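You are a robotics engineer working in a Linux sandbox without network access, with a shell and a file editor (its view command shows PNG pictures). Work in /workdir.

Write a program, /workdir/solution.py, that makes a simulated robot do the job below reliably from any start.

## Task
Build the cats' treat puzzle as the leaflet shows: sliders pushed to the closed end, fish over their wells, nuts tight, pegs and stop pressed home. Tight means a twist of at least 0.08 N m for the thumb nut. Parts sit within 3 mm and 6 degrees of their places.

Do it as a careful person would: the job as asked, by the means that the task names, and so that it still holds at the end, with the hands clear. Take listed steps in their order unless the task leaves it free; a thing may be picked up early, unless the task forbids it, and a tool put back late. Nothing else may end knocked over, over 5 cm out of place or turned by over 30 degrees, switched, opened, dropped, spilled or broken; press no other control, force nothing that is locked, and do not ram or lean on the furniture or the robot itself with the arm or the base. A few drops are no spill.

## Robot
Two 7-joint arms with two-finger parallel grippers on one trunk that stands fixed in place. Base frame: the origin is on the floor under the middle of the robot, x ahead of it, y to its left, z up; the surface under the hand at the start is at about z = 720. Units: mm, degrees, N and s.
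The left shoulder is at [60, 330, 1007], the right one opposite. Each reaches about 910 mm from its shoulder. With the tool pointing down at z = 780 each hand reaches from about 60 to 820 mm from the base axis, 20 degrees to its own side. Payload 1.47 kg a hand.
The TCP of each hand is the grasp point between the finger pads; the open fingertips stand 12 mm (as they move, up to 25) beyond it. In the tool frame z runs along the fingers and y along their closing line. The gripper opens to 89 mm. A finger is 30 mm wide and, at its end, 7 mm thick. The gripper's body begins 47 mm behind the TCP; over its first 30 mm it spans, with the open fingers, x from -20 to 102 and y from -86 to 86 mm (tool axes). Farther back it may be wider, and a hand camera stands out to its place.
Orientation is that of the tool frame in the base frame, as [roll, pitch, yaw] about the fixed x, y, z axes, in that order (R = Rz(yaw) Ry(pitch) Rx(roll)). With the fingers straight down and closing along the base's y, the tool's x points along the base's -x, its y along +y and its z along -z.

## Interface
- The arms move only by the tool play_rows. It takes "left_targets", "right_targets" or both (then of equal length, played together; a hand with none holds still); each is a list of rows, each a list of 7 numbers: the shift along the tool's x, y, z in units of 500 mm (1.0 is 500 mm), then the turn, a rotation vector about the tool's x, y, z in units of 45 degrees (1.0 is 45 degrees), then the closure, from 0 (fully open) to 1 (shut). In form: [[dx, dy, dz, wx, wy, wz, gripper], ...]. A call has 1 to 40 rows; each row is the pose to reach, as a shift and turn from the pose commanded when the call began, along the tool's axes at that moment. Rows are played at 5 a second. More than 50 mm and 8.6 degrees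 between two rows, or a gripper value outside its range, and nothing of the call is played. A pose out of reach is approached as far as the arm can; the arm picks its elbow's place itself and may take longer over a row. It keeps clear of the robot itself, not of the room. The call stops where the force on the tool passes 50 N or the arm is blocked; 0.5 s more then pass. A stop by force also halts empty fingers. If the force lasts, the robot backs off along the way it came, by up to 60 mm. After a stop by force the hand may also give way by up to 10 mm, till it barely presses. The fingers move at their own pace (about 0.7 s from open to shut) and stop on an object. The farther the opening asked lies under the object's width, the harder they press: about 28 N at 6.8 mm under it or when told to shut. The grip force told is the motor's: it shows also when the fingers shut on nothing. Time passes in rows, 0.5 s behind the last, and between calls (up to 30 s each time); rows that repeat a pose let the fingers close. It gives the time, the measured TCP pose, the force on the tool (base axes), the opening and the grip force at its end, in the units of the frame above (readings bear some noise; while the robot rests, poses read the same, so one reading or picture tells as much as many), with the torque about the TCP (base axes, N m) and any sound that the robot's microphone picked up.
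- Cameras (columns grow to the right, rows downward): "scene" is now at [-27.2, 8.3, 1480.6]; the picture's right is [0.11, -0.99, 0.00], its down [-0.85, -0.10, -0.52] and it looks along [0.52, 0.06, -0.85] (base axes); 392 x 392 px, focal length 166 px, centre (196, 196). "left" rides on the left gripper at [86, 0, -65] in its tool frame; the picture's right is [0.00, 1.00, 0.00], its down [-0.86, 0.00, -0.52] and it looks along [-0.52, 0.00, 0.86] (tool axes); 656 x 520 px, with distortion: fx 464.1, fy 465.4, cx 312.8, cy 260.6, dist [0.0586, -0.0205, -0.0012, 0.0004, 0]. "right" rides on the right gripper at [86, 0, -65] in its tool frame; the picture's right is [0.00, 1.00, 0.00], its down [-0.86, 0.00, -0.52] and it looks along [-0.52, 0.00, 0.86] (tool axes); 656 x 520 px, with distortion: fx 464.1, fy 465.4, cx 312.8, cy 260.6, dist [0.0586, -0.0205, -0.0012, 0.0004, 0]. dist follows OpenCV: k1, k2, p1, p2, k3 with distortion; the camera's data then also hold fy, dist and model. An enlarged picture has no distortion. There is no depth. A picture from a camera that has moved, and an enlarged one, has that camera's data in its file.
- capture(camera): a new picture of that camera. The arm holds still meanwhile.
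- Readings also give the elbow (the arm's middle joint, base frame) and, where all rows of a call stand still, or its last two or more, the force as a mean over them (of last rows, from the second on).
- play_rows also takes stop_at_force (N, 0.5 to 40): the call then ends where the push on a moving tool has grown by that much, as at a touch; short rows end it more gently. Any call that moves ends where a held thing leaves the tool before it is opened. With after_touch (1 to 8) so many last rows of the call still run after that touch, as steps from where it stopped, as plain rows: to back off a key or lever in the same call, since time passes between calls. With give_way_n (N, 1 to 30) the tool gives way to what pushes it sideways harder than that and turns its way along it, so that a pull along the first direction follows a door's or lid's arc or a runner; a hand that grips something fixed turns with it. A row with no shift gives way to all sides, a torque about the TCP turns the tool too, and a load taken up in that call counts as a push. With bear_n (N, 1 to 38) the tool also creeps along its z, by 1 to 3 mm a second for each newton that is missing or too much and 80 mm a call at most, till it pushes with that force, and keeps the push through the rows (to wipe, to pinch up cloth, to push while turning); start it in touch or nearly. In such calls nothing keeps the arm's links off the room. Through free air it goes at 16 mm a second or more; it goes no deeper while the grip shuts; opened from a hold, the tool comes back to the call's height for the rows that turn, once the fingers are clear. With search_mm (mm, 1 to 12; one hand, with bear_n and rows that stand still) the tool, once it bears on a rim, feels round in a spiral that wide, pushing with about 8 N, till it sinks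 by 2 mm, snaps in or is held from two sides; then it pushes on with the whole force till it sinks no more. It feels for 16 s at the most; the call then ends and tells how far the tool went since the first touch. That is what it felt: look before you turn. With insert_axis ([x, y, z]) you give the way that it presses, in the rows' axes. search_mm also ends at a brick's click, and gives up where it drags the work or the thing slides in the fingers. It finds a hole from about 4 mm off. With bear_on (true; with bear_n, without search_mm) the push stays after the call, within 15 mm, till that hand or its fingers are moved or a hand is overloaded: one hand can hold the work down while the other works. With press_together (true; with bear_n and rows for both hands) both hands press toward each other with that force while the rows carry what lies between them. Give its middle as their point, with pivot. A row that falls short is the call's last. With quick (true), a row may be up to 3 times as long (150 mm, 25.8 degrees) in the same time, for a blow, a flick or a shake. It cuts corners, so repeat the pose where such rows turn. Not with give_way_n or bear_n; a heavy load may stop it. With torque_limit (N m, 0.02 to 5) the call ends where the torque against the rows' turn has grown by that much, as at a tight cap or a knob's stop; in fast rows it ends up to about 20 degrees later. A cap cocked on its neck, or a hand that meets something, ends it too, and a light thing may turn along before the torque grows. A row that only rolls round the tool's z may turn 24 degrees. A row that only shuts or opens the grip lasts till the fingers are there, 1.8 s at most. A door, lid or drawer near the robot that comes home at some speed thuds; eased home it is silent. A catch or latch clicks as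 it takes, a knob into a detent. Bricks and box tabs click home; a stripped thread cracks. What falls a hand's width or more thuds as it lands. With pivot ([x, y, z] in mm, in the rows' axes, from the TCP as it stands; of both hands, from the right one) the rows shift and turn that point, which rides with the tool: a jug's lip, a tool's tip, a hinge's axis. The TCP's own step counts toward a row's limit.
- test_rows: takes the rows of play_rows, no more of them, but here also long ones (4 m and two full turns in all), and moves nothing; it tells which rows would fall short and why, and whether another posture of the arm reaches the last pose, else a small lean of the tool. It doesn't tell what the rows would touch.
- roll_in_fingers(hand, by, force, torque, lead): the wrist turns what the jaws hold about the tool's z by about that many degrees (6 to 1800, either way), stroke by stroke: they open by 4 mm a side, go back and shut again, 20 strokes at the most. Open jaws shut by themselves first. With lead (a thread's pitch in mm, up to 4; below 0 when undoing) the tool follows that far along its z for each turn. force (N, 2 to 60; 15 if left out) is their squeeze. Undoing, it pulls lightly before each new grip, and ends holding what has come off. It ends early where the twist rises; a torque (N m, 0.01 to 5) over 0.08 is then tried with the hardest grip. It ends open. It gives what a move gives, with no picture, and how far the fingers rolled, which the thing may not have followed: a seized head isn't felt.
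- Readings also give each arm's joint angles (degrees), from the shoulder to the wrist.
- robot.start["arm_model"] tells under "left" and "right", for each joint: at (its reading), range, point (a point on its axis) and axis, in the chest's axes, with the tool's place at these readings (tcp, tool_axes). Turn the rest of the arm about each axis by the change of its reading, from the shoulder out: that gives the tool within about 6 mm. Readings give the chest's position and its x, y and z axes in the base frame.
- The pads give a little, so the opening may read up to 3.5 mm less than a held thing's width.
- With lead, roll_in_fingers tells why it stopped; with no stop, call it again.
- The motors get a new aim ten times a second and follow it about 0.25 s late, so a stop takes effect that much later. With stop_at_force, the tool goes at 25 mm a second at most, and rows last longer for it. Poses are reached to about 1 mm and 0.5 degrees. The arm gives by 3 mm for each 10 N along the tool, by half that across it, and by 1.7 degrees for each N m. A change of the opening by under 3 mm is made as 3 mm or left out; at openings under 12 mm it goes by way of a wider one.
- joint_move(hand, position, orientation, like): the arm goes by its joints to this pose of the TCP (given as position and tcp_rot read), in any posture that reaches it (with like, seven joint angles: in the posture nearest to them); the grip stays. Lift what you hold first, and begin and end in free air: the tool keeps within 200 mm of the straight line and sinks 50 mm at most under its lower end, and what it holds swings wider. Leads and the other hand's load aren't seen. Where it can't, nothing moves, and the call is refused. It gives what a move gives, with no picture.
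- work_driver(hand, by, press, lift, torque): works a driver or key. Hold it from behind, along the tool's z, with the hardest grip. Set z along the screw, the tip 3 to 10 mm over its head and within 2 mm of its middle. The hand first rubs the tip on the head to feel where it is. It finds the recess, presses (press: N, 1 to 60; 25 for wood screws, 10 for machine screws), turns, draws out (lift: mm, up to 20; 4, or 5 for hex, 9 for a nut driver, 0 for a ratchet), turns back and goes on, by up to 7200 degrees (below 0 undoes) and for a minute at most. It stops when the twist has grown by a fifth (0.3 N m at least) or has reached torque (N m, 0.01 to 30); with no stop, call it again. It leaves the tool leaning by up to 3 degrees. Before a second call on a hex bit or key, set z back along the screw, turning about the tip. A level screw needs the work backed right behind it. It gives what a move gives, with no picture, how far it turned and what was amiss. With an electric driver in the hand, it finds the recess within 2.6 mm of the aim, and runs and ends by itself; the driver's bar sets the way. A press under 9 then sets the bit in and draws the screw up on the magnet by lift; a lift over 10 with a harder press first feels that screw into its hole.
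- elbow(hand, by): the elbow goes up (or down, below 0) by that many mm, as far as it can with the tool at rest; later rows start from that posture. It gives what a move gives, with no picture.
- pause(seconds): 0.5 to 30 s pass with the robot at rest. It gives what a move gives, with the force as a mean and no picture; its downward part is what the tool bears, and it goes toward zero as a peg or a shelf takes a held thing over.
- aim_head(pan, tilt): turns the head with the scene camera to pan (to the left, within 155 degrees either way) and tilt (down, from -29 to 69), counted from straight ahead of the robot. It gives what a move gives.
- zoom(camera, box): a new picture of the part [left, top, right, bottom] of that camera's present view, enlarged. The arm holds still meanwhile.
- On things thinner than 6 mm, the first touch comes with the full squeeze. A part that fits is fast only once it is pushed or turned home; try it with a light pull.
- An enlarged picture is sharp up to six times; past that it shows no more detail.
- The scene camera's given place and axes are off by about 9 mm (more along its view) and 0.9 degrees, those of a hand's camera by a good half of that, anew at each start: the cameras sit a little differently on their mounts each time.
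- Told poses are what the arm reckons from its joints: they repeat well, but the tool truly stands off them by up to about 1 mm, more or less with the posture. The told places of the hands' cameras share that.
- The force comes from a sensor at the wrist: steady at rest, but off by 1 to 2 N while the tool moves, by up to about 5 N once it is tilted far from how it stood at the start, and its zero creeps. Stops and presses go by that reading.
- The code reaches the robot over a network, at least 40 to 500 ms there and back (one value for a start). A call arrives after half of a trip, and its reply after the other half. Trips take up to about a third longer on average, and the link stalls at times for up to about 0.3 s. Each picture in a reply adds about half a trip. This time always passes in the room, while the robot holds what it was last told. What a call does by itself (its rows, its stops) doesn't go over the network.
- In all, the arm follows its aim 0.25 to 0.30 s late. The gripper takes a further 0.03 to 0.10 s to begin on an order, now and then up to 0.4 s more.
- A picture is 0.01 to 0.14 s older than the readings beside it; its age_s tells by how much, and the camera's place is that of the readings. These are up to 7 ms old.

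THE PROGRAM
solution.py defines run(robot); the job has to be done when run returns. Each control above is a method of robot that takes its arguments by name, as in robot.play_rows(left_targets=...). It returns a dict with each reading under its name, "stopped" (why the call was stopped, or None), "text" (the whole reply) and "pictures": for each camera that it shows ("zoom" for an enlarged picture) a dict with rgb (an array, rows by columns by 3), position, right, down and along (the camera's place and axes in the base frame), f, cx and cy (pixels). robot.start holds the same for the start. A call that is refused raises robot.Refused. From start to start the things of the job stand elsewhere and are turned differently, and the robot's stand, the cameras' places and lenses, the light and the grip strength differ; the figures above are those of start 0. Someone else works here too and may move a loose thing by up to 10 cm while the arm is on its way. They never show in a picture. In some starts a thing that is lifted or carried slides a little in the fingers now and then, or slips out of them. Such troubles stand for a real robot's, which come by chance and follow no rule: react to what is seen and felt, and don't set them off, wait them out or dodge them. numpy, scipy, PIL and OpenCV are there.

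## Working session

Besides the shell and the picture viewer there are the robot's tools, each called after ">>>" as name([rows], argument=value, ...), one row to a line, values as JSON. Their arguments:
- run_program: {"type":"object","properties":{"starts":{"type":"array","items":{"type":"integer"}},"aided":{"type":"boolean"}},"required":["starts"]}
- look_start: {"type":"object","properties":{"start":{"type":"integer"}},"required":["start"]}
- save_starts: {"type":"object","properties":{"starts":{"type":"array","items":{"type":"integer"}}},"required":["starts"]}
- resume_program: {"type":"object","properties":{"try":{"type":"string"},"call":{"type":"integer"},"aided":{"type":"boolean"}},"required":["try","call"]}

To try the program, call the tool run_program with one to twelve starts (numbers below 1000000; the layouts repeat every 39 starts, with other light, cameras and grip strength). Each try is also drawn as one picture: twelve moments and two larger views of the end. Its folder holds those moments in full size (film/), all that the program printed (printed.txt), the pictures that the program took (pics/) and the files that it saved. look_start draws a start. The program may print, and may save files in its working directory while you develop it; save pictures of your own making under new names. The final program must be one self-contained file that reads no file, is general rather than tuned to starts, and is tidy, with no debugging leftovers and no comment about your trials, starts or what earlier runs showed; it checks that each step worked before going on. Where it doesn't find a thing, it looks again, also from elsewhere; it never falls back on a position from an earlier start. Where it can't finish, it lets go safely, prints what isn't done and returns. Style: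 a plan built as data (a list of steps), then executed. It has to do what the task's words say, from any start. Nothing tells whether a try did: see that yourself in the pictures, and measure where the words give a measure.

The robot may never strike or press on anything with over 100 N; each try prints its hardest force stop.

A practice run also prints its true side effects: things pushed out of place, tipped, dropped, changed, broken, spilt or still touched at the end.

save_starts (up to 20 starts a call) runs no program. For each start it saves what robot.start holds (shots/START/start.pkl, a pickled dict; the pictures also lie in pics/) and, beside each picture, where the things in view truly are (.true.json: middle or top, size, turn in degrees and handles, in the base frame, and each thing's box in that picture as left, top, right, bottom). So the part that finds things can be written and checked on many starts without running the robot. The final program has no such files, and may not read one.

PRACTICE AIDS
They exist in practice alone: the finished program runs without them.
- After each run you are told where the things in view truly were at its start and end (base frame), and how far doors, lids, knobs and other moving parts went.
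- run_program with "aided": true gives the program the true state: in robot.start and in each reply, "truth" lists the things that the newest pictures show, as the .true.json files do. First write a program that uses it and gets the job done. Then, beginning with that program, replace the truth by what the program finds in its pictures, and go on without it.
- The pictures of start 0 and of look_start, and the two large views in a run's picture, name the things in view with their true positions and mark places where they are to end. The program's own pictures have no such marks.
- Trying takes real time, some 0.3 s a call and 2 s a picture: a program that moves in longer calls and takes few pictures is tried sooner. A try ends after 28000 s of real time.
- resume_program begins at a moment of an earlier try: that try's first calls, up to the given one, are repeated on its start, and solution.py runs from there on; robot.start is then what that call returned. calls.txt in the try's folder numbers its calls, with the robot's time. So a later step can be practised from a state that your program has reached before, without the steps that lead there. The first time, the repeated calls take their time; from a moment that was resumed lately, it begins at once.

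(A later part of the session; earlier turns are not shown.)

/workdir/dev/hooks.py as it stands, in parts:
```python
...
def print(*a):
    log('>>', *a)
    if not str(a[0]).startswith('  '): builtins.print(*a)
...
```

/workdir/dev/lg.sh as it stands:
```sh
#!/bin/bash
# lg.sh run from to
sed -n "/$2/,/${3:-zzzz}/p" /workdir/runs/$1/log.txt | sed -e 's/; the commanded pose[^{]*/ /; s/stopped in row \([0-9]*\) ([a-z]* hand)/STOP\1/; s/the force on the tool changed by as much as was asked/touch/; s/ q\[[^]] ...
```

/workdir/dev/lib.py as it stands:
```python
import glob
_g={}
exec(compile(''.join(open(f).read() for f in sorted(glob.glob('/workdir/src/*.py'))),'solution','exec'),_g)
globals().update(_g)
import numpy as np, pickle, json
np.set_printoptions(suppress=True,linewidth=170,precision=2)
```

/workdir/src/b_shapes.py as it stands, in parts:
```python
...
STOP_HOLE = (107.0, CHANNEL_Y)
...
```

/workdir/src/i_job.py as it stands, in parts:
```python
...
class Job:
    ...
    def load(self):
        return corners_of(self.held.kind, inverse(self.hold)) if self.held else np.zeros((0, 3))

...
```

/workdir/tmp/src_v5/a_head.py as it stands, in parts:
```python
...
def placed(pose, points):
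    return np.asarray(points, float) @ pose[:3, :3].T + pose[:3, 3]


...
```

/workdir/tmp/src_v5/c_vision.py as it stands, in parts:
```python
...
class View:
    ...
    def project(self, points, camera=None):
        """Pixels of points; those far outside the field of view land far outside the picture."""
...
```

```bash
cd /workdir; for r in 017_start48 017_start84; do echo "#### $r"; grep -E "^==|^>>|^ choose|^  study|^  inserted|^  pressed|^  sighting" runs/$r/log.txt | cut -c1-150 | sed 's/  */ /g'; done | head -230
```

```text
#### 017_start48
== survey t=0 real=0
== slider 1 at the closed end t=74 real=205
 choose slider [ 582.5 -189.1 736. ] q0.63 right board cost 2.6 lean 20 goal [598.1 216.7 735. ] tilt 0>0 w16
 inserted True above -0.1 off [0.3 0.7]
 sighting [ 0.2 0.8 -3. -0. 0. 0. ] q0.58 shown 1.00 col 0.99
== slider 2 at the closed end t=123 real=367
 choose slider [ 491.1 -201.7 736. ] q0.61 left board cost 1.4 lean 0 goal [598.8 215.8 735. ] tilt 0>0 w16
 inserted True above 0.2 off [0.8 0. ]
 sighting [-1.1 0.5 1.5 -0. -0. -0. ] q0.34 shown 1.00 col 0.99
== slider 3 at the closed end t=171 real=498
 choose slider [ 418. -189. 736.] q1.01 left board cost 0.4 lean 0 goal [599.4 218.5 735. ] tilt 0>0 w16
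 inserted True above 0.6 off [ 0.9 -0.1]
 sighting [ 0.6 0. -1.6 0. -0. -0. ] q0.45 shown 1.00 col 1.00
== stop pressed home t=209 real=587
 choose stop [ 764.5 -377.1 731. ] q0.78 right table cost 17.0 lean 90 goal [ 497.6 -191. 731. ] tilt 90>90 w22
 choose stop [ 482. -200. 731.] q1.00 left rack cost 9.5 lean 60 goal [ 605.2 -305.1 725. ] tilt 90>0 w22
 inserted True above 0.0 off [ 0.9 -1.6]
 choose stop [ 608.1 -304.7 743. ] q1.00 right board cost 3.5 lean 20 goal [600.9 198. 730. ] tilt 0>0 w22
 inserted True above -1.8 off [0.5 0.2]
 pressed 15.0 
 sighting [ 0.8 0.4 -0.3 1. -1. 0. ] q0.69 shown 1.00 col 0.88
 sighting [ 0.3 0.1 -0.5 -0.1 0.1 0. ] q0.72 shown 1.00 col 0.92
 pressed 44.0 snap
 sighting [ 0. -0.4 3.3 1.8 0.5 0. ] q0.72 shown 1.00 col 0.94
== fish 1 over its well t=374 real=1210
 choose fish [ 501.2 -362.1 725. ] q0.80 right board cost 3.7 lean 0 goal [534.7 -43.5 749. ] tilt 0>0 w36
 inserted True above -0.2 off [ 0.4 -0.2]
 sighting [ 0.5 -0.5 0.4 -0. 0. 0. ] q0.85 shown 1.00 col 0.96
== fish 2 over its well t=412 real=1345
 choose fish [ 404.8 -322.8 725. ] q0.67 right board cost 3.5 lean 0 goal [532.5 50.7 749. ] tilt 0>0 w36
 inserted True above 0.1 off [0.4 0.5]
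 sighting [ 0.7 -0.1 0.3 -0. 0. -0.1] q0.86 shown 1.00 col 0.96
== nut 1 tight t=437 real=1442
 choose nut [717.7 407.7 728. ] q0.65 left board cost 4.7 lean 0 goal [535.4 -44.3 760. ] tilt 0>0 w24
 inserted True above 6.3 off [0.2 0.4]
 sighting [-0.1 0.9 3.3 0. -0. 0. ] q0.95 shown 1.00 col 0.65
 sighting [-0.1 0.6 0.2 0. 0. -0. ] q0.92 shown 1.00 col 0.65
 sighting [-0.2 -0.2 0.1 -0. -0. 0. ] q0.93 shown 1.00 col 0.86
== nut 2 tight t=622 real=2450
 choose nut [602.9 450. 728. ] q0.52 left board cost 3.6 lean 0 goal [533.6 52.3 760. ] tilt 0>0 w24
 study nut [246, 249, 252, 255] [602.6 450.5 728. ] tilt 0 astray False q [0.86, 0.31, 0.2, 0.8] board [356.4 -83.3 8. ] true []
 choose nut [602.6 450.5 728. ] q1.20 left board cost 3.7 lean 0 goal [533.6 52.3 760. ] tilt 0>0 w24
 inserted True above 6.0 off [-0.3 0.1]
 sighting [ 0.3 0.5 3.6 -0. 0. -0. ] q0.88 shown 1.00 col 0.65
 sighting [ 0.2 0.5 1. -0. 0. 0. ] q0.87 shown 1.00 col 0.64
 sighting [ 0.5 0.1 -0.1 -0. 0. -0. ] q0.93 shown 1.00 col 0.87
== peg 1 pressed home t=821 real=3414
 choose peg [707.4 -76.6 727.7] q0.62 right board cost 3.7 lean 60 goal [550. 224.6 744. ] tilt 91>0 w16
 inserted True above 2.8 off [0.5 0.6]
 pressed 15.0 
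 sighting [ 0.4 -0.3 -1.4 -0.9 0.7 -0. ] q0.92 shown 1.00 col 0.56
 sighting [ 0.3 0.1 -0.3 -0.2 -2.6 -0. ] q0.89 shown 1.00 col 0.79
 pressed 44.0 snap
 sighting [-0.1 -0.2 -0.2 -1.8 -0.1 0. ] q0.92 shown 1.00 col 0.75
== peg 2 pressed home t=908 real=3730
 choose peg [ 549.4 -132.9 727.7] q1.06 left board cost 3.0 lean 60 goal [499.6 222.2 744. ] tilt 91>0 w16
 inserted True above 1.4 off [-0. -0.1]
 pressed 15.0 
 sighting [-0.3 0.3 -1. 1.6 0.9 0. ] q0.91 shown 1.00 col 0.64
 sighting [-0.1 0.7 -0.7 4.9 -0.2 -0. ] q0.89 shown 1.00 col 0.75
 pressed 44.0 snap
 sighting [ 0.2 -0.6 -0.8 -4.4 -0.1 -0. ] q0.93 shown 1.00 col 0.70
== peg 3 pressed home t=980 real=3974
 choose peg [ 778.6 -298.3 727.7] q0.76 right board cost 2.5 lean 60 goal [549.8 177.1 744. ] tilt 91>0 w16
 inserted True above 3.3 off [2.8 2.3]
 pressed 15.0 
 sighting [-0.1 -0.3 -0.7 0.1 4.9 -0. ] q0.92 shown 1.00 col 0.54
 sighting [-0.2 -0.3 -0.4 -2.5 4.6 -0. ] q0.90 shown 1.00 col 0.72
 pressed 15.0 
 sighting [-0.2 0. -0.2 1.4 -4.2 -0. ] q0.90 shown 1.00 col 0.77
 pressed 44.0 snap
 sighting [-0.2 0. -0.2 -1.7 -2.3 0. ] q0.93 shown 1.00 col 0.70
== peg 4 pressed home t=1091 real=4467
 choose peg [ 643.8 -157.6 727.7] q1.07 right board cost 3.7 lean 65 goal [448.6 221.4 744. ] tilt 91>0 w16
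 inserted True above 1.6 off [0.7 1.7]
 pressed 15.0 
 sighting [ 0.1 -0.2 -1. -0.6 0.5 0. ] q0.92 shown 1.00 col 0.55
 sighting [ 0.3 0.2 -1.2 2.3 0.4 0. ] q0.91 shown 1.00 col 0.82
 pressed 44.0 snap
 sighting [ 0.4 -0.3 -0.4 1.5 -1.2 -0. ] q0.93 shown 1.00 col 0.80
== peg 5 pressed home t=1145 real=4844
 choose peg [ 709.6 -251.2 727.7] q0.75 right table cost 7.1 lean 91 goal [ 458.5 -152. 728.2] tilt 91>91 w16
 choose peg [ 482. -152. 727.7] q1.00 right board cost 1.4 lean 60 goal [499.3 175.2 744. ] tilt 91>0 w16
 inserted True above 0.9 off [1.8 0.7]
 pressed 15.0 snap
 sighting [ 0.1 -0.4 -3.2 -1.2 -1.3 -0. ] q0.92 shown 1.00 col 0.55
 sighting [ 0. -0.5 -1.7 -1.2 0.5 -0. ] q0.92 shown 1.00 col 0.57
== peg 6 pressed home t=1202 real=5146
 choose peg [ 686.8 -471.4 727.7] q0.79 right table cost 6.9 lean 91 goal [ 461.7 -140.3 728.2] tilt 91>91 w16
 choose peg [ 482. -152. 727.7] q1.00 right board cost 1.5 lean 60 goal [448.7 173.1 744. ] tilt 91>0 w16
 inserted True above 1.1 off [0.1 0.2]
 pressed 15.0 
 sighting [ 0.3 -0.4 -1.4 -0.2 0.6 0. ] q0.90 shown 1.00 col 0.57
 sighting [ 0.1 0. -1. 2.9 0. 0. ] q0.90 shown 1.00 col 0.83
 pressed 44.0 snap
 sighting [ 0.1 -0.2 -1. 1.7 -1.4 0. ] q0.93 shown 1.00 col 0.80
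== teal cup in its recess t=1289 real=5485
 choose teal cup [698.3 225. 747. ] q0.93 left board cost 1.3 lean 0 goal [459.8 -30.8 735. ] tilt 0>0 w46
 inserted True above 0.7 off [ 0.3 -0.4]
 sighting [ 1.8 -0.3 1.3 0. -0. 0. ] q0.87 shown 1.00 col 0.81
== yellow cup in its recess t=1327 real=5588
 choose yellow cup [360.1 73. 741. ] q0.98 left board cost 0.9 lean 0 goal [458.2 40.6 735. ] tilt 0>0 w46
 inserted True above 0.2 off [ 0.4 -0.1]
 sighting [-0.9 -1.3 1.2 0. 0. 0. ] q0.84 shown 1.00 col 0.99
== pink cup in its recess t=1360 real=5660
 choose pink cup [703.7 97.2 736. ] q0.92 left board cost 0.9 lean 0 goal [457.3 110.8 735. ] tilt 0>0 w46
 inserted True above 1.0 off [1.1 0.1]
 sighting [ 0.2 -0.1 -5.8 0. 0. -0. ] q0.60 shown 1.00 col 0.80
== lid on the teal cup t=1386 real=5720
 choose lid [430.6 310. 733.5] q0.77 left board cost 1.0 lean 0 goal [459.9 -33. 783. ] tilt 0>0 w14
 inserted True above 1.5 off [ 0.3 -0. ]
 sighting [-0.2 0.4 1.7 0. -0. -0. ] q0.92 shown 1.00 col 0.96
== lid on the yellow cup t=1416 real=5784
 choose lid [528. 355.8 733.5] q0.90 left board cost 0.3 lean 0 goal [458.9 39.7 771. ] tilt 0>0 w14
 inserted True above 0.8 off [-0.1 0.2]
 sighting [-0.1 0.2 2.3 -0. -0. -0. ] q0.89 shown 1.00 col 0.96
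== lid on the pink cup t=1452 real=5865
 choose lid [415. 387.6 733.5] q0.80 left board cost 1.3 lean 0 goal [457. 108.5 761. ] tilt 0>0 w14
 inserted True above 1.3 off [ 0.7 -0.1]
 sighting [ 0.9 -0.1 2.3 0. 0. 0. ] q0.87 shown 1.00 col 0.98
== hands clear t=1477 real=5926
>> The puzzle is built.
#### 017_start84
== survey t=0 real=0
== slider 1 at the closed end t=63 real=187
 choose slider [ 392. -228.2 736. ] q0.79 left board cost 1.7 lean 0 goal [ 388.2 -142.2 735. ] tilt 0>0 w16
 inserted True above 0.1 off [-0.2 0.6]
 sighting [-0.6 0.6 -0.3 -0. 0. 0. ] q0.70 shown 1.00 col 1.00
== slider 2 at the closed end t=115 real=351
 choose slider [283.5 -91.1 736. ] q0.96 left board cost 0.3 lean 0 goal [ 391.7 -140. 735. ] tilt 0>0 w16
 inserted True above 0.4 off [-0.5 -0.6]
 sighting [ 0.1 0.1 -0.8 0. 0. 0. ] q0.55 shown 1.00 col 1.00
== slider 3 at the closed end t=149 real=462
 choose slider [ 461.4 -240.4 736. ] q1.03 left board cost 0.6 lean 0 goal [ 391.6 -139.8 735. ] tilt 0>0 w16
 inserted True above 0.1 off [-0.4 -0.3]
 sighting [-0.1 -0.4 -2.3 0. 0. 0. ] q0.52 shown 1.00 col 1.00
== stop pressed home t=184 real=548
 choose stop [ 759.1 -274.8 731. ] q0.69 right rack cost 9.6 lean 60 goal [ 549.6 -353.3 725. ] tilt 90>0 w22
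 inserted True above 2.3 off [-0.4 -0.1]
 choose stop [ 550.4 -353.1 743. ] q1.00 right board cost 0.6 lean 0 goal [ 390. -121.9 730. ] tilt 0>0 w22
 inserted True above -1.8 off [-0.1 -0.1]
 pressed 15.0 
 sighting [ 0.5 -0.5 -0.3 0.8 0. 0. ] q0.71 shown 1.00 col 0.93
 sighting [ 0.4 -0.5 -0.2 0.8 0.3 0. ] q0.74 shown 1.00 col 0.94
 pressed 44.0 snap
 sighting [0.3 0. 3.5 0.4 3. 0. ] q0.68 shown 1.00 col 0.95
== fish 1 over its well t=276 real=910
 choose fish [ 306.1 -332.5 725. ] q0.41 left board cost 3.0 lean 0 goal [438. 122.4 749. ] tilt 0>0 w36
 study fish [164, 167, 170] [ 307.4 -333.4 725. ] tilt 0 astray False q [0.7, 0.16, 0.6] board [ 308.9 -171.6 5. ] true []
 choose fish [ 307.4 -333.4 725. ] q1.20 left board cost 3.0 lean 0 goal [438. 122.4 749. ] tilt 0>0 w36
 inserted True above 0.2 off [ 0. -0.2]
 sighting [ 0.8 -0.2 0.4 0. 0. 0.2] q0.85 shown 1.00 col 0.95
== fish 2 over its well t=333 real=1112
 choose fish [ 441.1 -360. 725. ] q0.93 right board cost 8.5 lean 20 goal [448.3 30.2 749. ] tilt 0>0 w36
 inserted True above -0.3 off [ 1.3 -2.6]
 sighting [ 1.6 0.2 -0.5 -0. 0. -0.8] q0.95 shown 1.00 col 0.94
== nut 1 tight t=388 real=1356
 choose nut [595.8 222.7 728. ] q0.58 left board cost 4.5 lean 0 goal [436.6 123.5 760. ] tilt 0>0 w24
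 study nut [226, 229, 232, 235] [596.7 222.9 728. ] tilt 0 astray False q [0.16, 0.6, 0.79, 0.75] board [-221.1 162.7 8. ] true []
 choose nut [596.7 222.9 728. ] q1.20 left board cost 4.5 lean 0 goal [436.6 123.5 760. ] tilt 0>0 w24
 inserted True above 6.7 off [-0.2 0.2]
 sighting [ 0.5 0. 3.4 0. -0. 0. ] q0.96 shown 1.00 col 0.88
 sighting [-0.3 -0.1 0.2 -0. -0. -0. ] q0.91 shown 1.00 col 0.85
== nut 2 tight t=583 real=2382
 choose nut [509.9 344.2 728. ] q0.85 left board cost 3.6 lean 0 goal [448.7 29.4 760. ] tilt 0>0 w24
 inserted True above 6.4 off [-0.3 -0.3]
 sighting [ 0.8 -0.7 3.6 -0. -0. -0. ] q0.93 shown 1.00 col 0.83
 sighting [ 0.7 -0.7 1.1 -0. -0. -0. ] q0.90 shown 1.00 col 0.81
 sighting [ 0.6 0.4 0.4 -0. -0. -0. ] q0.94 shown 1.00 col 0.77
== peg 1 pressed home t=763 real=3332
 choose peg [620. -97.3 727.7] q0.81 left board cost 4.3 lean 65 goal [536.7 -87.5 744. ] tilt 91>0 w16
 inserted True above 1.5 off [ 0.3 -0.5]
 pressed 15.0 
 sighting [-0.2 0.4 -1.9 1.1 -0.9 -0. ] q0.92 shown 1.00 col 0.54
 sighting [ 0.3 0. -2.6 -0.1 -4.2 -0. ] q0.88 shown 1.00 col 0.82
 pressed 44.0 snap
 sighting [ 0.2 0.1 -0.1 -1.5 -3. -0. ] q0.93 shown 1.00 col 0.80
== peg 2 pressed home t=815 real=3580
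 choose peg [ 643.9 -253.8 727.7] q0.89 right board cost 3.8 lean 60 goal [ 541.7 -135. 744. ] tilt 91>0 w16
 inserted True above -0.6 off [0.8 0.6]
 pressed 15.0 snap
 sighting [ 0.4 0.3 -1.8 0.7 -3. -0. ] q0.90 shown 1.00 col 0.64
 sighting [-0.6 0.4 -0.6 1.7 1.7 0. ] q0.90 shown 1.00 col 0.63
== peg 3 pressed home t=858 real=3711
 choose peg [ 697.9 -232.2 727.7] q1.02 right board cost 2.7 lean 60 goal [484.9 -95.8 744. ] tilt 91>0 w16
 inserted True above -0.2 off [0.3 0.3]
 pressed 15.0 snap
 sighting [-0.3 0.3 -2. 0.4 0.8 0. ] q0.91 shown 1.00 col 0.53
 sighting [-0.1 0.3 -0.9 0.8 1.6 -0. ] q0.91 shown 1.00 col 0.54
== peg 4 pressed home t=895 real=3853
 choose peg [ 485.9 -466.9 727.7] q0.76 right board cost 2.8 lean 60 goal [ 488. -139.6 744. ] tilt 91>0 w16
 inserted True above 4.2 off [-0.4 0.6]
 pressed 15.0 
 sighting [-1.2 -0. -1.1 -0.1 3.5 0. ] q0.91 shown 1.00 col 0.65
 sighting [ 0. 0.1 -0.4 -3.3 2.5 0. ] q0.92 shown 1.00 col 0.77
 pressed 15.0 
 sighting [-0. 0. -0.7 3.3 -1. 0. ] q0.91 shown 1.00 col 0.85
 pressed 44.0 snap
 sighting [ 0.2 0.1 -0.8 -1.4 1.3 0. ] q0.93 shown 1.00 col 0.80
== peg 5 pressed home t=998 real=4205
 choose peg [ 535.8 -253.5 727.7] q1.03 left board cost 6.9 lean 60 goal [434.6 -97.3 744. ] tilt 91>0 w16
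 inserted True above 0.5 off [ 0.7 -0.1]
 pressed 15.0 snap
 sighting [-0.7 0. -3.2 0.4 -2.4 -0. ] q0.91 shown 1.00 col 0.60
 sighting [-0.4 -0.6 -1.6 1.7 -0.4 -0. ] q0.91 shown 1.00 col 0.61
== peg 6 pressed home t=1054 real=4469
 choose peg [ 728.9 -336.7 727.7] q1.01 right table cost 10.3 lean 91 goal [ 454.3 -236.3 728.2] tilt 91>91 w16
 study peg [474, 477, 481, 484] [ 692.6 -294.3 727.7] tilt 91 astray False q [0.81, 0.84, 0.64, 0.79] board [303.9 209.6 7.7] true []
 choose peg [ 692.6 -294.3 727.7] q1.20 right board cost 6.6 lean 65 goal [ 443.2 -144.7 744. ] tilt 91>0 w16
 inserted True above 1.8 off [0.6 0.2]
 pressed 15.0 snap
 sighting [-2.9 -0.6 -4.4 -1. -0.5 0. ] q0.90 shown 1.00 col 0.60
 sighting [ 2.7 0.6 -3. 0.8 -0.3 0. ] q0.90 shown 1.00 col 0.61
== teal cup in its recess t=1132 real=4918
 choose teal cup [299.8 203.4 747. ] q0.83 right board cost 0.2 lean 0 goal [514.8 116.7 735. ] tilt 0>0 w46
 inserted True above -0.0 off [0.9 0.1]
 sighting [-0.9 0.1 0.8 0. 0. 0. ] q0.90 shown 1.00 col 0.92
== yellow cup in its recess t=1167 real=5077
 choose yellow cup [283.2 53.2 741. ] q0.69 right board cost 0.6 lean 0 goal [518.5 44.5 735. ] tilt 0>0 w46
 inserted True above -0.2 off [-0.1 0.7]
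 sighting [-0.7 0.3 -3.9 -0. -0. -0. ] q0.51 shown 1.00 col 0.87
== pink cup in its recess t=1194 real=5208
 choose pink cup [399.8 404.5 736. ] q1.08 left board cost 3.1 lean 0 goal [524.4 -25.4 735. ] tilt 0>0 w46
 inserted True above 1.3 off [-0.3 -0.5]
 sighting [ 1. -0.6 -5.9 -0. 0. 0. ] q0.61 shown 1.00 col 0.81
== lid on the teal cup t=1230 real=5338
 choose lid [401.2 211.9 733.5] q1.00 right board cost 1.1 lean 0 goal [515.2 113.8 783. ] tilt 0>0 w14
 inserted True above 0.2 off [1.2 0.5]
 sighting [ 0.7 0.5 1.4 -0. 0. -0. ] q0.82 shown 1.00 col 0.96
```

```bash
cd /workdir; cat dev/show.py; export OPENBLAS_NUM_THREADS=1; python dev/show.py tmp/sl.png 3 0.8 016_start46:603 611 017_start52:288 334 343 349
```

```text
"show.py out cols scale run:n ... : saved views with the program's beliefs drawn in"
import sys; sys.path.insert(0,'/workdir/dev')
from lib import *
def outline(im,v,pieces,pose,c,z=1):
    for p in pieces:
        h=cv2.convexHull(np.round((np.clip(v.project(placed(pose,p)),-3000,3000)+.5)*z*16-8).astype('i4')); cv2.polylines(im,[h],True,c,1,cv2.LINE_AA,4)
def load(run,n):
    d=pickle.load(open(f'/workdir/runs/{run}/v{int(n):04d}.pkl','rb')); return d,View(d['pic'],d['cor'],d['gains'])
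def draw(d,v,z=1):
    im=cv2.resize(v.rgb.clip(0,255).astype('u1'),None,fx=z,fy=z,interpolation=cv2.INTER_CUBIC)
    for k,p,q in d['loose']: outline(im,v,KINDS[k].pieces,p,(255,0,255),z)
    for k,p in d['built']: outline(im,v,KINDS[k].pieces,d['board']@p,(0,255,255),z)
    if d['held']: outline(im,v,KINDS[d['held']].pieces,d['tool']@inverse(d['hold']),(255,255,255),z)
    for p in v.project(placed(d['board'],BOARD_EDGES.edges[:,:3])): cv2.circle(im,tuple(((np.clip(p,-99,2000)+.5)*z).astype(int)),1,(255,0,0),-1)
    return im
if __name__=='__main__':
    out,cols,z=sys.argv[1],int(sys.argv[2]),float(sys.argv[3]); ims=[]
    for a in sys.argv[4:]:
        if ':' in a: run,a=a.split(':')
        d,v=load(run,a); im=draw(d,v,z); cv2.putText(im,f"{run[4:]} {a} {d['caller'][-1]}",(4,16),0,.55,(255,0,0),2); ims.append(im)
    ims+=[ims[0]*0]*(-len(ims)%cols)
    cv2.imwrite(out,np.vstack([np.hstack(ims[i:i+cols]) for i in range(0,len(ims),cols)])[...,::-1])
```

View /workdir/tmp/sl.png

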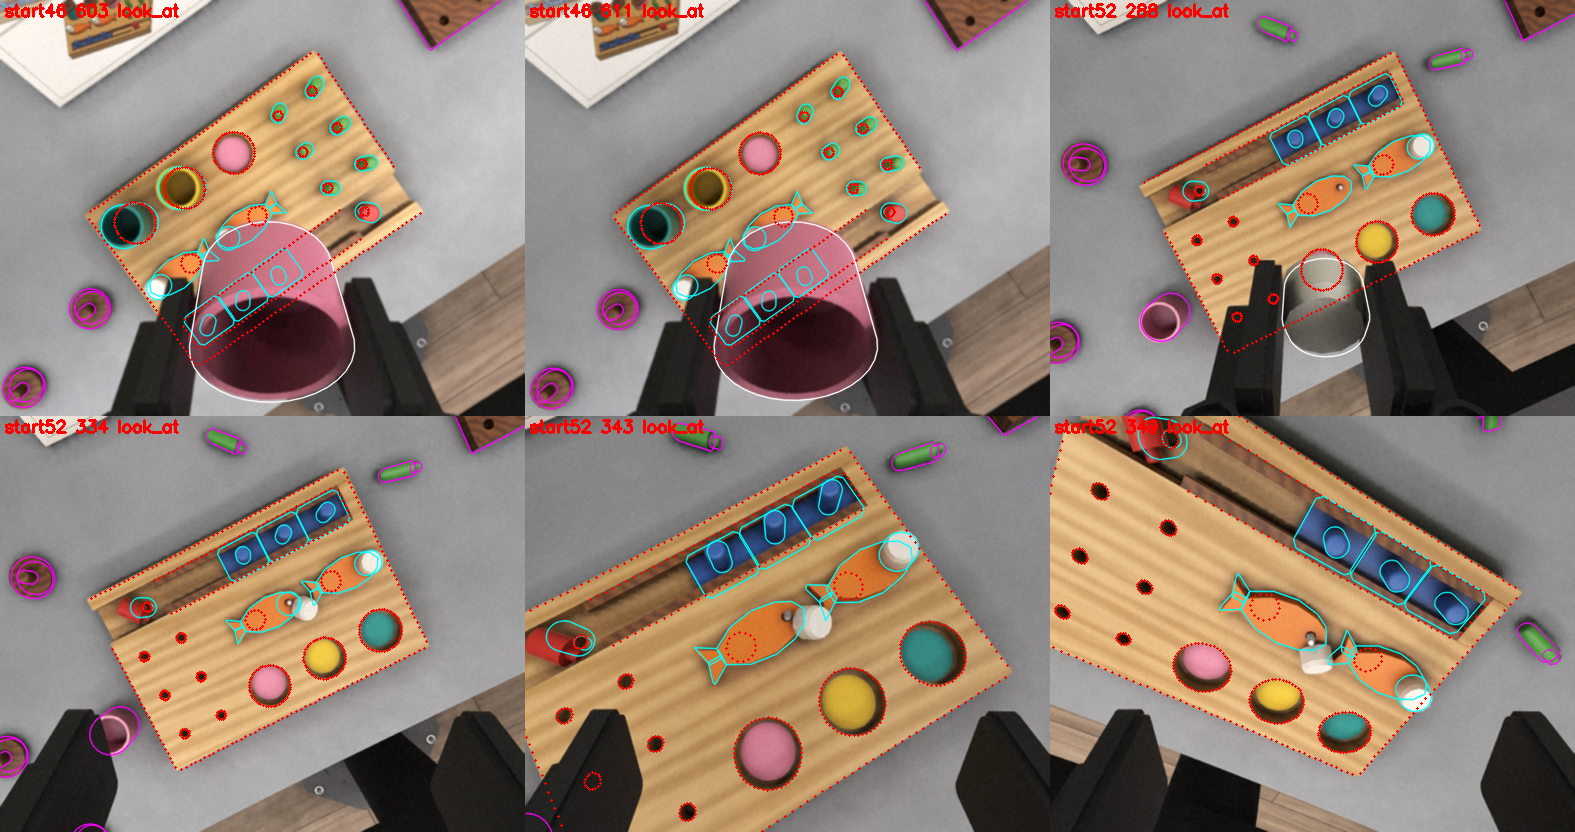

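```bash
cd /workdir; export OPENBLAS_NUM_THREADS=1; cat > tmp/t39.py <<'E'
from t36 import *
ims=[]
for run,n in [('017_start52',288),('017_start52',334),('017_start52',343),('017_start52',349),('017_start52',340),('017_start52',346)]:
    d,v=load(run,n); im=v.rgb.clip(0,255).astype('u1')
    c=v.project(placed(d['board'],(*STOP_HOLE,25))).astype(int); im=np.pad(im,((80,80),(80,80),(0,0)))
    c=np.clip(c,0,[655,519]); ims.append(cv2.resize(im[c[1]:c[1]+160,c[0]:c[0]+160],None,fx=3,fy=3,interpolation=cv2.INTER_CUBIC))
cv2.imwrite('/workdir/tmp/sl.png',np.vstack([np.hstack(ims[:3]),np.hstack(ims[3:])])[...,::-1])
E
cd tmp; python t39.py; cd ..; grep -E "^==|^>>|^ choose|^  study|^  inserted|^  pressed|^  sighting" runs/017_start52/log.txt | cut -c1-150 | sed 's/  */ /g' | head -50; ls runs/017_start52/film
```

```text
== survey t=0 real=0
== slider 1 at the closed end t=92 real=253
 choose slider [ 499.3 -137.7 736. ] q0.81 left board cost 1.3 lean 0 goal [554.7 237.7 735. ] tilt 0>0 w16
 inserted True above 0.3 off [ 0.3 -0.2]
 sighting [ 0.7 0.3 2.1 0. 0. -0. ] q0.61 shown 1.00 col 0.98
== slider 2 at the closed end t=142 real=431
 choose slider [ 357. -124.9 736. ] q0.82 left board cost 0.5 lean 0 goal [556.2 238.4 735. ] tilt 0>0 w16
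 inserted True above 0.6 off [ 0.5 -0.1]
 sighting [-0.4 0.3 -0.8 0. 0. 0. ] q0.50 shown 1.00 col 1.00
== slider 3 at the closed end t=175 real=511
 choose slider [ 429.6 -167.7 736. ] q1.00 left board cost 0.5 lean 0 goal [555.5 240.1 735. ] tilt 0>0 w16
 inserted True above 0.5 off [ 0.9 -0.6]
 sighting [-0.4 0.1 -0.4 0. 0. 0. ] q0.50 shown 1.00 col 1.00
== stop pressed home t=204 real=586
 choose stop [ 636.3 -147.8 731. ] q0.70 right table cost 15.5 lean 90 goal [ 674. -170. 731.] tilt 90>90 w22
 choose stop [ 674. -152. 731.] q1.00 right rack cost 8.6 lean 60 goal [ 601.1 -255.1 725. ] tilt 90>0 w22
 inserted True above 1.0 off [-0.2 0.1]
 choose stop [ 601.8 -255.4 743. ] q1.00 right board cost 2.5 lean 20 goal [555.3 222.7 730. ] tilt 0>0 w22
 inserted True above 2.1 off [2.5 2.4]
 pressed 15.0 
 sighting [ 0.3 0.1 0.3 -2. 2.2 -0. ] q0.17 shown 1.00 col 0.40
 sighting [ 0.7 0.3 3.5 -1.9 -2.7 0. ] q0.23 shown 1.00 col 0.57
 pressed 44.0 
 sighting [ 0.1 0.1 1. 0.5 0.7 -0. ] q0.18 shown 1.00 col 0.58
== fish 1 over its well t=382 real=1289
 choose fish [ 454.5 -358.2 725. ] q0.65 right board cost 3.0 lean 0 goal [489.6 -20.6 749. ] tilt 0>0 w36
 inserted True above -0.5 off [0. 0.]
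 sighting [ 0.3 -0. -0.4 -0. 0. -0.2] q0.81 shown 1.00 col 0.96
== fish 2 over its well t=412 real=1393
 choose fish [ 392.3 -252.3 725. ] q0.54 left board cost 3.4 lean 0 goal [486.3 71.9 749. ] tilt 0>0 w36
 study fish [222, 225, 228] [ 392.7 -251.6 725. ] tilt 0 astray False q [0.78, 0.13, 0.78] board [-363. 90.3 5. ] true []
 choose fish [ 392.7 -251.6 725. ] q1.20 left board cost 3.4 lean 0 goal [486.3 71.9 749. ] tilt 0>0 w36
 inserted True above 0.7 off [-0.9 0.5]
 sighting [-0.3 0.3 0.1 -0. -0. -0.4] q0.81 shown 1.00 col 0.95
== nut 1 tight t=477 real=1617
 choose nut [660.6 120.5 728. ] q0.78 left board cost 3.5 lean 0 goal [489.6 -19.8 760. ] tilt 0>0 w24
 inserted True above 6.4 off [-0. -0.]
 sighting [ 0. 0.7 3.5 0. -0. 0. ] q0.95 shown 1.00 col 0.66
 sighting [-0.2 0.8 1.2 -0. -0. -0. ] q0.94 shown 1.00 col 0.64
 sighting [ 0.2 0.3 0.5 -0. 0. 0. ] q0.94 shown 1.00 col 0.92
== nut 2 tight t=649 real=2514
 choose nut [755.4 446.7 728. ] q0.64 left board cost 4.1 lean 0 goal [487.1 73.6 760. ] tilt 0>0 w24
 inserted True above 7.9 off [-2.3 0.8]
 sighting None q0.35 shown 0.69 col 0.03
 sighting None q0.25 shown 1.00 col 0.25
 sighting None q0.36 shown 1.00 col 0.27
 study nut [340, 343, 346, 349] [470.8 63. 764. ] tilt 41 astray True q [0.13, 0.78, 0.74, 0.02] board [-53.3 8.5 44. ] true []
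>> nut 2 tight: the nut is not in its place
 choose nut [470.8 63. 764. ] q1.20 left anyhow cost 10.3 lean 41 goal [ 455.3 -134. 722. ] tilt 41>9 w26
 study nut [371, 374, 377, 380] [ 455.4 -133. 728. ] tilt 0 astray False q [0.74, 0.02, 0.86, 0.82] board [-249.4 22.6 8. ] true []
00_0s.png
01_49s.png
02_95s.png
03_146s.png
04_218s.png
05_309s.png
06_486s.png
07_772s.png
08_1035s.png
09_1210s.png
10_1418s.png
11_1595s.png
```

View /workdir/tmp/sl.png

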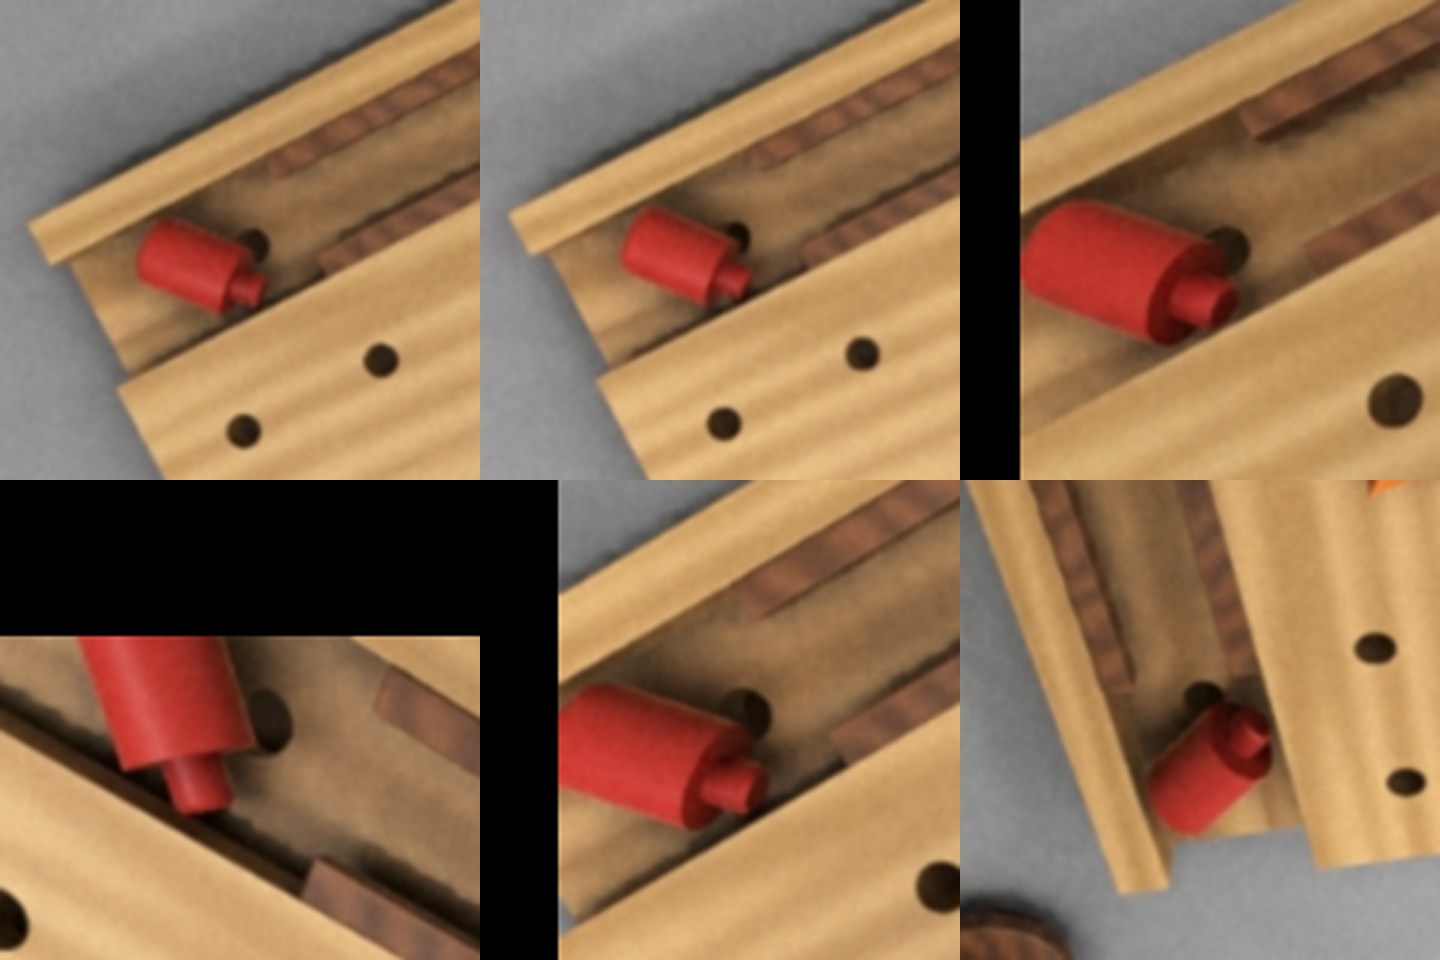

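```bash
cd /workdir; ls runs/017_start52 | grep -v pkl; ls runs/017_start52/pics | tail -3; W=230 dev/lg.sh 017_start52 'choose stop \[ 601' '== fish 1' | cut -c1-230 | sed 's/  */ /g' | tail -62
```

```text
calls.txt
film
film.png
log.txt
pics
printed.txt
solution.py
809_left.png
815_left.json
815_left.png
#159 t317 play r n11 {'F': 7.0} p[556.9,221.1,782.7] f[0.3,0.0,-0.2] w21.8 STOP9: touch 
feel servo [ 0. -0.1 0.5] -> [0.5 0.2 0. ]
#160 t318 play r n2 p[554.9,221.1,788.8] f[0.0,-0.2,-0.8] w21.8 
#161 t320 play r n11 {'F': 7.0} p[555.7,221.6,782.6] f[0.1,-0.2,-0.5] w21.8 STOP9: touch 
feel servo [-0.2 -0.3 -0.7] -> [0.5 0.1 0. ]
#162 t321 play r n2 p[552.9,221.4,789.4] f[0.2,-0.2,-0.6] w21.8 
#163 t323 play r n11 {'F': 7.0} p[552.9,221.3,782.8] f[-0.2,-0.3,-0.6] w21.8 STOP8: touch 
feel servo [-0.1 -0.1 -0.1] -> [-0.1 -0.2 -0. ]
#164 t324 play r n2 p[553.3,220.3,789.8] f[0.0,-0.3,-0.7] w21.8 
#165 t327 play r n11 {'F': 7.0} p[552.9,220.2,782.7] f[-0.3,-0.4,0.2] w21.8 STOP8: touch 
feel servo [0.5 0.3 0. ] -> [ 0.1 0.2 -0. ]
#166 t328 play r n2 p[553.1,218.2,789.2] f[0.2,-0.1,-0.5] w21.8 
#167 t330 play r n11 {'F': 7.0} p[553.4,218.6,782.7] f[-0.1,-0.5,0.3] w21.8 STOP8: touch 
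feel servo [-0.2 -0.2 -0.4] -> [0.1 0.1 0. ]
#168 t331 play r n2 p[554.1,217.3,790.1] f[-0.1,-0.2,-0.6] w21.8 
#169 t333 play r n11 {'F': 7.0} p[554.8,218.1,782.5] f[0.1,-0.3,0.0] w21.8 STOP8: touch 
feel servo [-0.5 -0.3 0.3] -> [0.2 0.5 0. ]
#170 t334 play r n2 p[556.7,218.1,789.1] f[0.1,0.0,-0.5] w21.8 
#171 t337 play r n11 {'F': 7.0} p[556.6,218.0,782.4] f[0.0,-0.7,0.1] w21.8 STOP8: touch 
feel servo [ 0.3 0.2 -0.3] -> [ 0.2 0.1 -0. ]
#172 t338 play r n2 p[557.3,218.6,789.3] f[0.1,0.0,-0.6] w21.8 
#173 t340 play r n11 {'F': 7.0} p[558.1,219.4,782.4] f[0.2,-0.3,-0.5] w21.1 STOP9: touch 
feel servo [-0.2 -0.3 -0.1] -> [0.6 0.5 0. ]
#174 t341 play r n2 p[558.0,220.7,788.9] f[-0.1,-0.1,-0.6] w21.1 
#175 t344 play r n10 {'F': 7.0} p[558.7,221.1,782.0] f[0.3,-0.4,0.0] w21.1 STOP8: touch 
feel servo [ 0.1 0.1 -0.4] -> [ 0.8 0.5 -0. ]
#176 t345 play r n2 p[557.2,222.1,789.1] f[0.2,-0.3,-0.7] w21.1 
#177 t347 play r n10 {'F': 7.0} p[557.7,222.6,781.4] f[0.2,-0.3,0.3] w21.1 STOP8: touch 
feel servo [0. 0.1 0.1] -> [ 0.5 0.6 -0. ]
inserted True above 2.1 off [2.5 2.4]
#178 t348 play r n1 p[557.4,222.2,781.5] f[1.5,1.1,2.4] w21.1 
#179 t349 play r n1 p[557.5,222.3,781.5] f[0.0,-0.6,6.8] w21.1 
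#180 t350 play r n1 p[557.4,221.8,781.7] f[1.4,-0.2,8.4] w21.1 
#181 t350 play r n1 p[557.3,222.3,781.7] f[0.1,-0.5,12.3] w21.1 
#182 t351 play r n1 p[557.5,222.1,781.7] f[1.5,0.4,13.5] w21.1 
#183 t352 play r n1 p[557.4,222.0,781.7] f[1.6,0.1,14.8] w21.1 
#184 t353 play r n3 p[557.5,222.0,781.7] f[0.5,-0.1,1.1] w21.1 
pressed 15.0 
#185 t354 play r n1 p[557.4,221.9,781.5] f[0.0,-0.3,-0.2] w32.3 
#186 t356 play r n3 p[556.8,221.9,836.6] f[0.2,-0.2,-0.4] w32.3 
#187 capture right
edges wood q0.90 [-0.1 -0.1 0. ] yaw -0.03
sighting [ 0.3 0.1 0.3 -2. 2.2 -0. ] q0.17 shown 1.00 col 0.40
#189 t364 play r n36 p[282.4,-560.7,1011.0] f[0.6,-0.2,0.5] w32.3 
#190 t366 join r n0 p[280.3,-560.0,1009.4] f[0.3,-0.3,0.3] w32.3 
#192 t372 play l n26 p[553.8,220.3,824.4] f[-0.4,-0.3,-0.4] w39.7 
#193 capture left
edges wood q0.79 [2.2 1.9 0. ] yaw 0.31
sighting [ 0.7 0.3 3.5 -1.9 -2.7 0. ] q0.23 shown 1.00 col 0.57
#194 t374 play l n1 p[553.8,220.3,824.6] f[-0.1,-0.2,0.0] w0.0 
#195 t375 play l n1 p[556.9,221.9,798.8] f[0.6,-0.7,0.2] w0.0 
#196 t377 play l n10 {'F': 3} p[555.9,222.9,780.8] f[0.0,-0.2,0.1] w0.0 
feel servo [ 0.4 -0.4 0.1] -> [-0.4 0.4 0.2]
#197 t378 play l n1 p[555.9,222.9,780.9] f[0.1,-0.1,0.1] w0.0 
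pressed 44.0 
#198 t379 play l n1 p[555.3,223.2,793.1] f[0.0,-0.3,0.1] w0.0 
#199 t380 play l n1 p[555.3,223.1,792.9] f[-0.1,-0.4,0.0] w32.0 
#200 t382 play l n2 p[556.0,222.6,822.8] f[-0.2,-0.4,-0.1] w32.0 
#201 capture left
edges wood q0.82 [-0.2 -0.1 0. ] yaw 0.01
sighting [ 0.1 0.1 1. 0.5 0.7 -0. ] q0.18 shown 1.00 col 0.58
== fish 1 over its well t=382 real=1289
```

```bash
cd /workdir; python - <<'E'
import cv2,numpy as np
for r in ['016_start44','016_start46','017_start48','017_start52','017_start84']:
    im=cv2.imread(f'runs/{r}/film.png'); print(r,im.shape)
E
```

```text
016_start44 (1000, 1280, 3)
016_start46 (1000, 1280, 3)
017_start48 (1000, 1280, 3)
017_start52 (1000, 1280, 3)
017_start84 (1000, 1280, 3)
```

```bash
cd /workdir; python - <<'E'
import cv2,numpy as np
ims=[]
for r in ['016_start44','016_start46','017_start48','017_start52','017_start84']:
    im=cv2.imread(f'runs/{r}/film.png'); ims.append(im)
cv2.imwrite('tmp/sl.png',ims[3])
E
export OPENBLAS_NUM_THREADS=1; W=200 dev/lg.sh 017_start52 'choose stop \[ 601' '#160' | cut -c1-200 | sed 's/  */ /g' | tail -32; ls runs/017_start52/v01*.pkl
```

```text
#138 t282 play r n2 p[602.8,-255.0,830.1] f[0.0,-0.2,-0.1] w36.5 
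#139 capture right
seen q0.93 [-1.7 0.8 0. ] turn 0.0
#140 t284 play r n1 p[601.5,-253.9,801.2] f[0.3,-0.5,-0.1] w36.5 
#141 t286 play r n6 {'F': 8} p[601.0,-254.0,775.9] f[0.2,-0.1,-0.2] w36.5 
feel servo [0.5 0.3 0.6] -> [0.1 0.4 0.5]
#142 t287 play r n1 p[601.1,-254.2,774.9] f[0.2,-0.3,-0.1] w22.1 
#143 t288 play r n2 p[601.0,-254.1,811.7] f[0.2,-0.1,-0.7] w22.1 
#145 t293 play r n14 p[556.5,222.5,826.7] f[0.1,0.0,-0.9] w22.1 
#146 t294 play r n1 p[556.7,222.7,820.3] f[0.3,-0.4,-0.4] w22.1 
#147 capture right
held q0.88/0.88 [ 0.6 -1.7 0.6 -0.9 0.2 -0.1] true-est
edges wood q0.89 [-1. -2. 0.] yaw -0.22
#148 t296 play r n1 p[555.9,220.3,803.1] f[0.3,-0.2,-0.6] w22.1 
#149 t299 play r n17 {'F': 7.0} p[555.6,220.7,782.5] f[0.1,0.0,-0.7] w22.1 STOP15: touch 
feel servo [ 0.5 0. -0.2] -> [ 0.3 0.4 -0. ]
#150 t300 play r n2 p[553.5,220.5,789.6] f[0.4,-0.1,-0.7] w22.1 
#151 t303 play r n11 {'F': 7.0} p[553.8,221.0,783.5] f[0.5,-0.1,-0.2] w22.1 STOP9: touch 
feel servo [-0.5 -0.3 0.1] -> [-0.2 0.2 -0. ]
#152 t304 play r n2 p[553.8,219.7,790.4] f[0.0,0.1,-0.5] w22.1 
#153 t306 play r n11 {'F': 7.0} p[554.0,219.5,783.7] f[0.2,-0.2,-0.1] w22.1 STOP8: touch 
feel servo [-0.2 0.1 -0.1] -> [-0.1 -0.1 -0. ]
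#154 t307 play r n2 p[554.4,218.5,790.3] f[-0.1,0.0,-0.4] w22.1 
#155 t310 play r n11 {'F': 7.0} p[554.9,218.6,783.3] f[0.3,0.4,0.1] w21.8 STOP9: touch 
feel servo [-0.6 -0.3 -0.3] -> [-0.2 -0.3 -0. ]
#156 t311 play r n2 p[555.2,219.0,790.1] f[0.2,0.0,-0.4] w21.8 
#157 t313 play r n11 {'F': 7.0} p[556.7,220.0,782.9] f[-0.2,-0.3,0.0] w21.8 STOP9: touch 
feel servo [-0.9 -0.5 -0.1] -> [0.5 0.5 0. ]
#158 t314 play r n2 p[556.4,220.8,790.5] f[0.0,0.0,-0.8] w21.8 
#159 t317 play r n11 {'F': 7.0} p[556.9,221.1,782.7] f[0.3,0.0,-0.2] w21.8 STOP9: touch 
feel servo [ 0. -0.1 0.5] -> [0.5 0.2 0. ]
#160 t318 play r n2 p[554.9,221.1,788.8] f[0.0,-0.2,-0.8] w21.8 
runs/017_start52/v0105.pkl
runs/017_start52/v0113.pkl
runs/017_start52/v0122.pkl
runs/017_start52/v0130.pkl
runs/017_start52/v0139.pkl
runs/017_start52/v0147.pkl
runs/017_start52/v0187.pkl
runs/017_start52/v0193.pkl
```

View /workdir/tmp/sl.png

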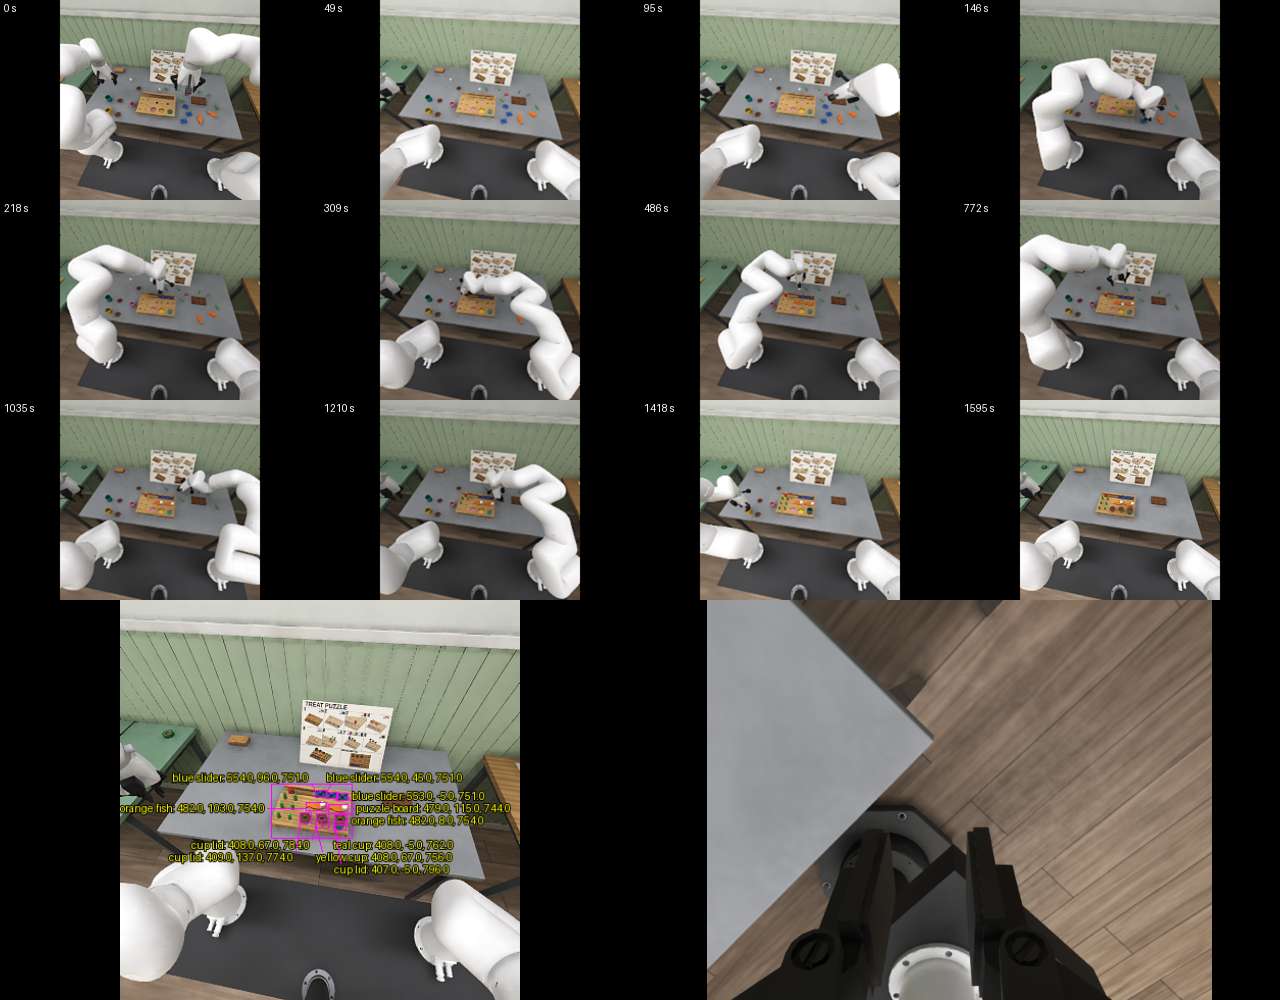

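```bash
cd /workdir; export OPENBLAS_NUM_THREADS=1; python dev/show.py tmp/sl.png 2 1.2 017_start52:139 147 187 193
```

```text
(no output)
```

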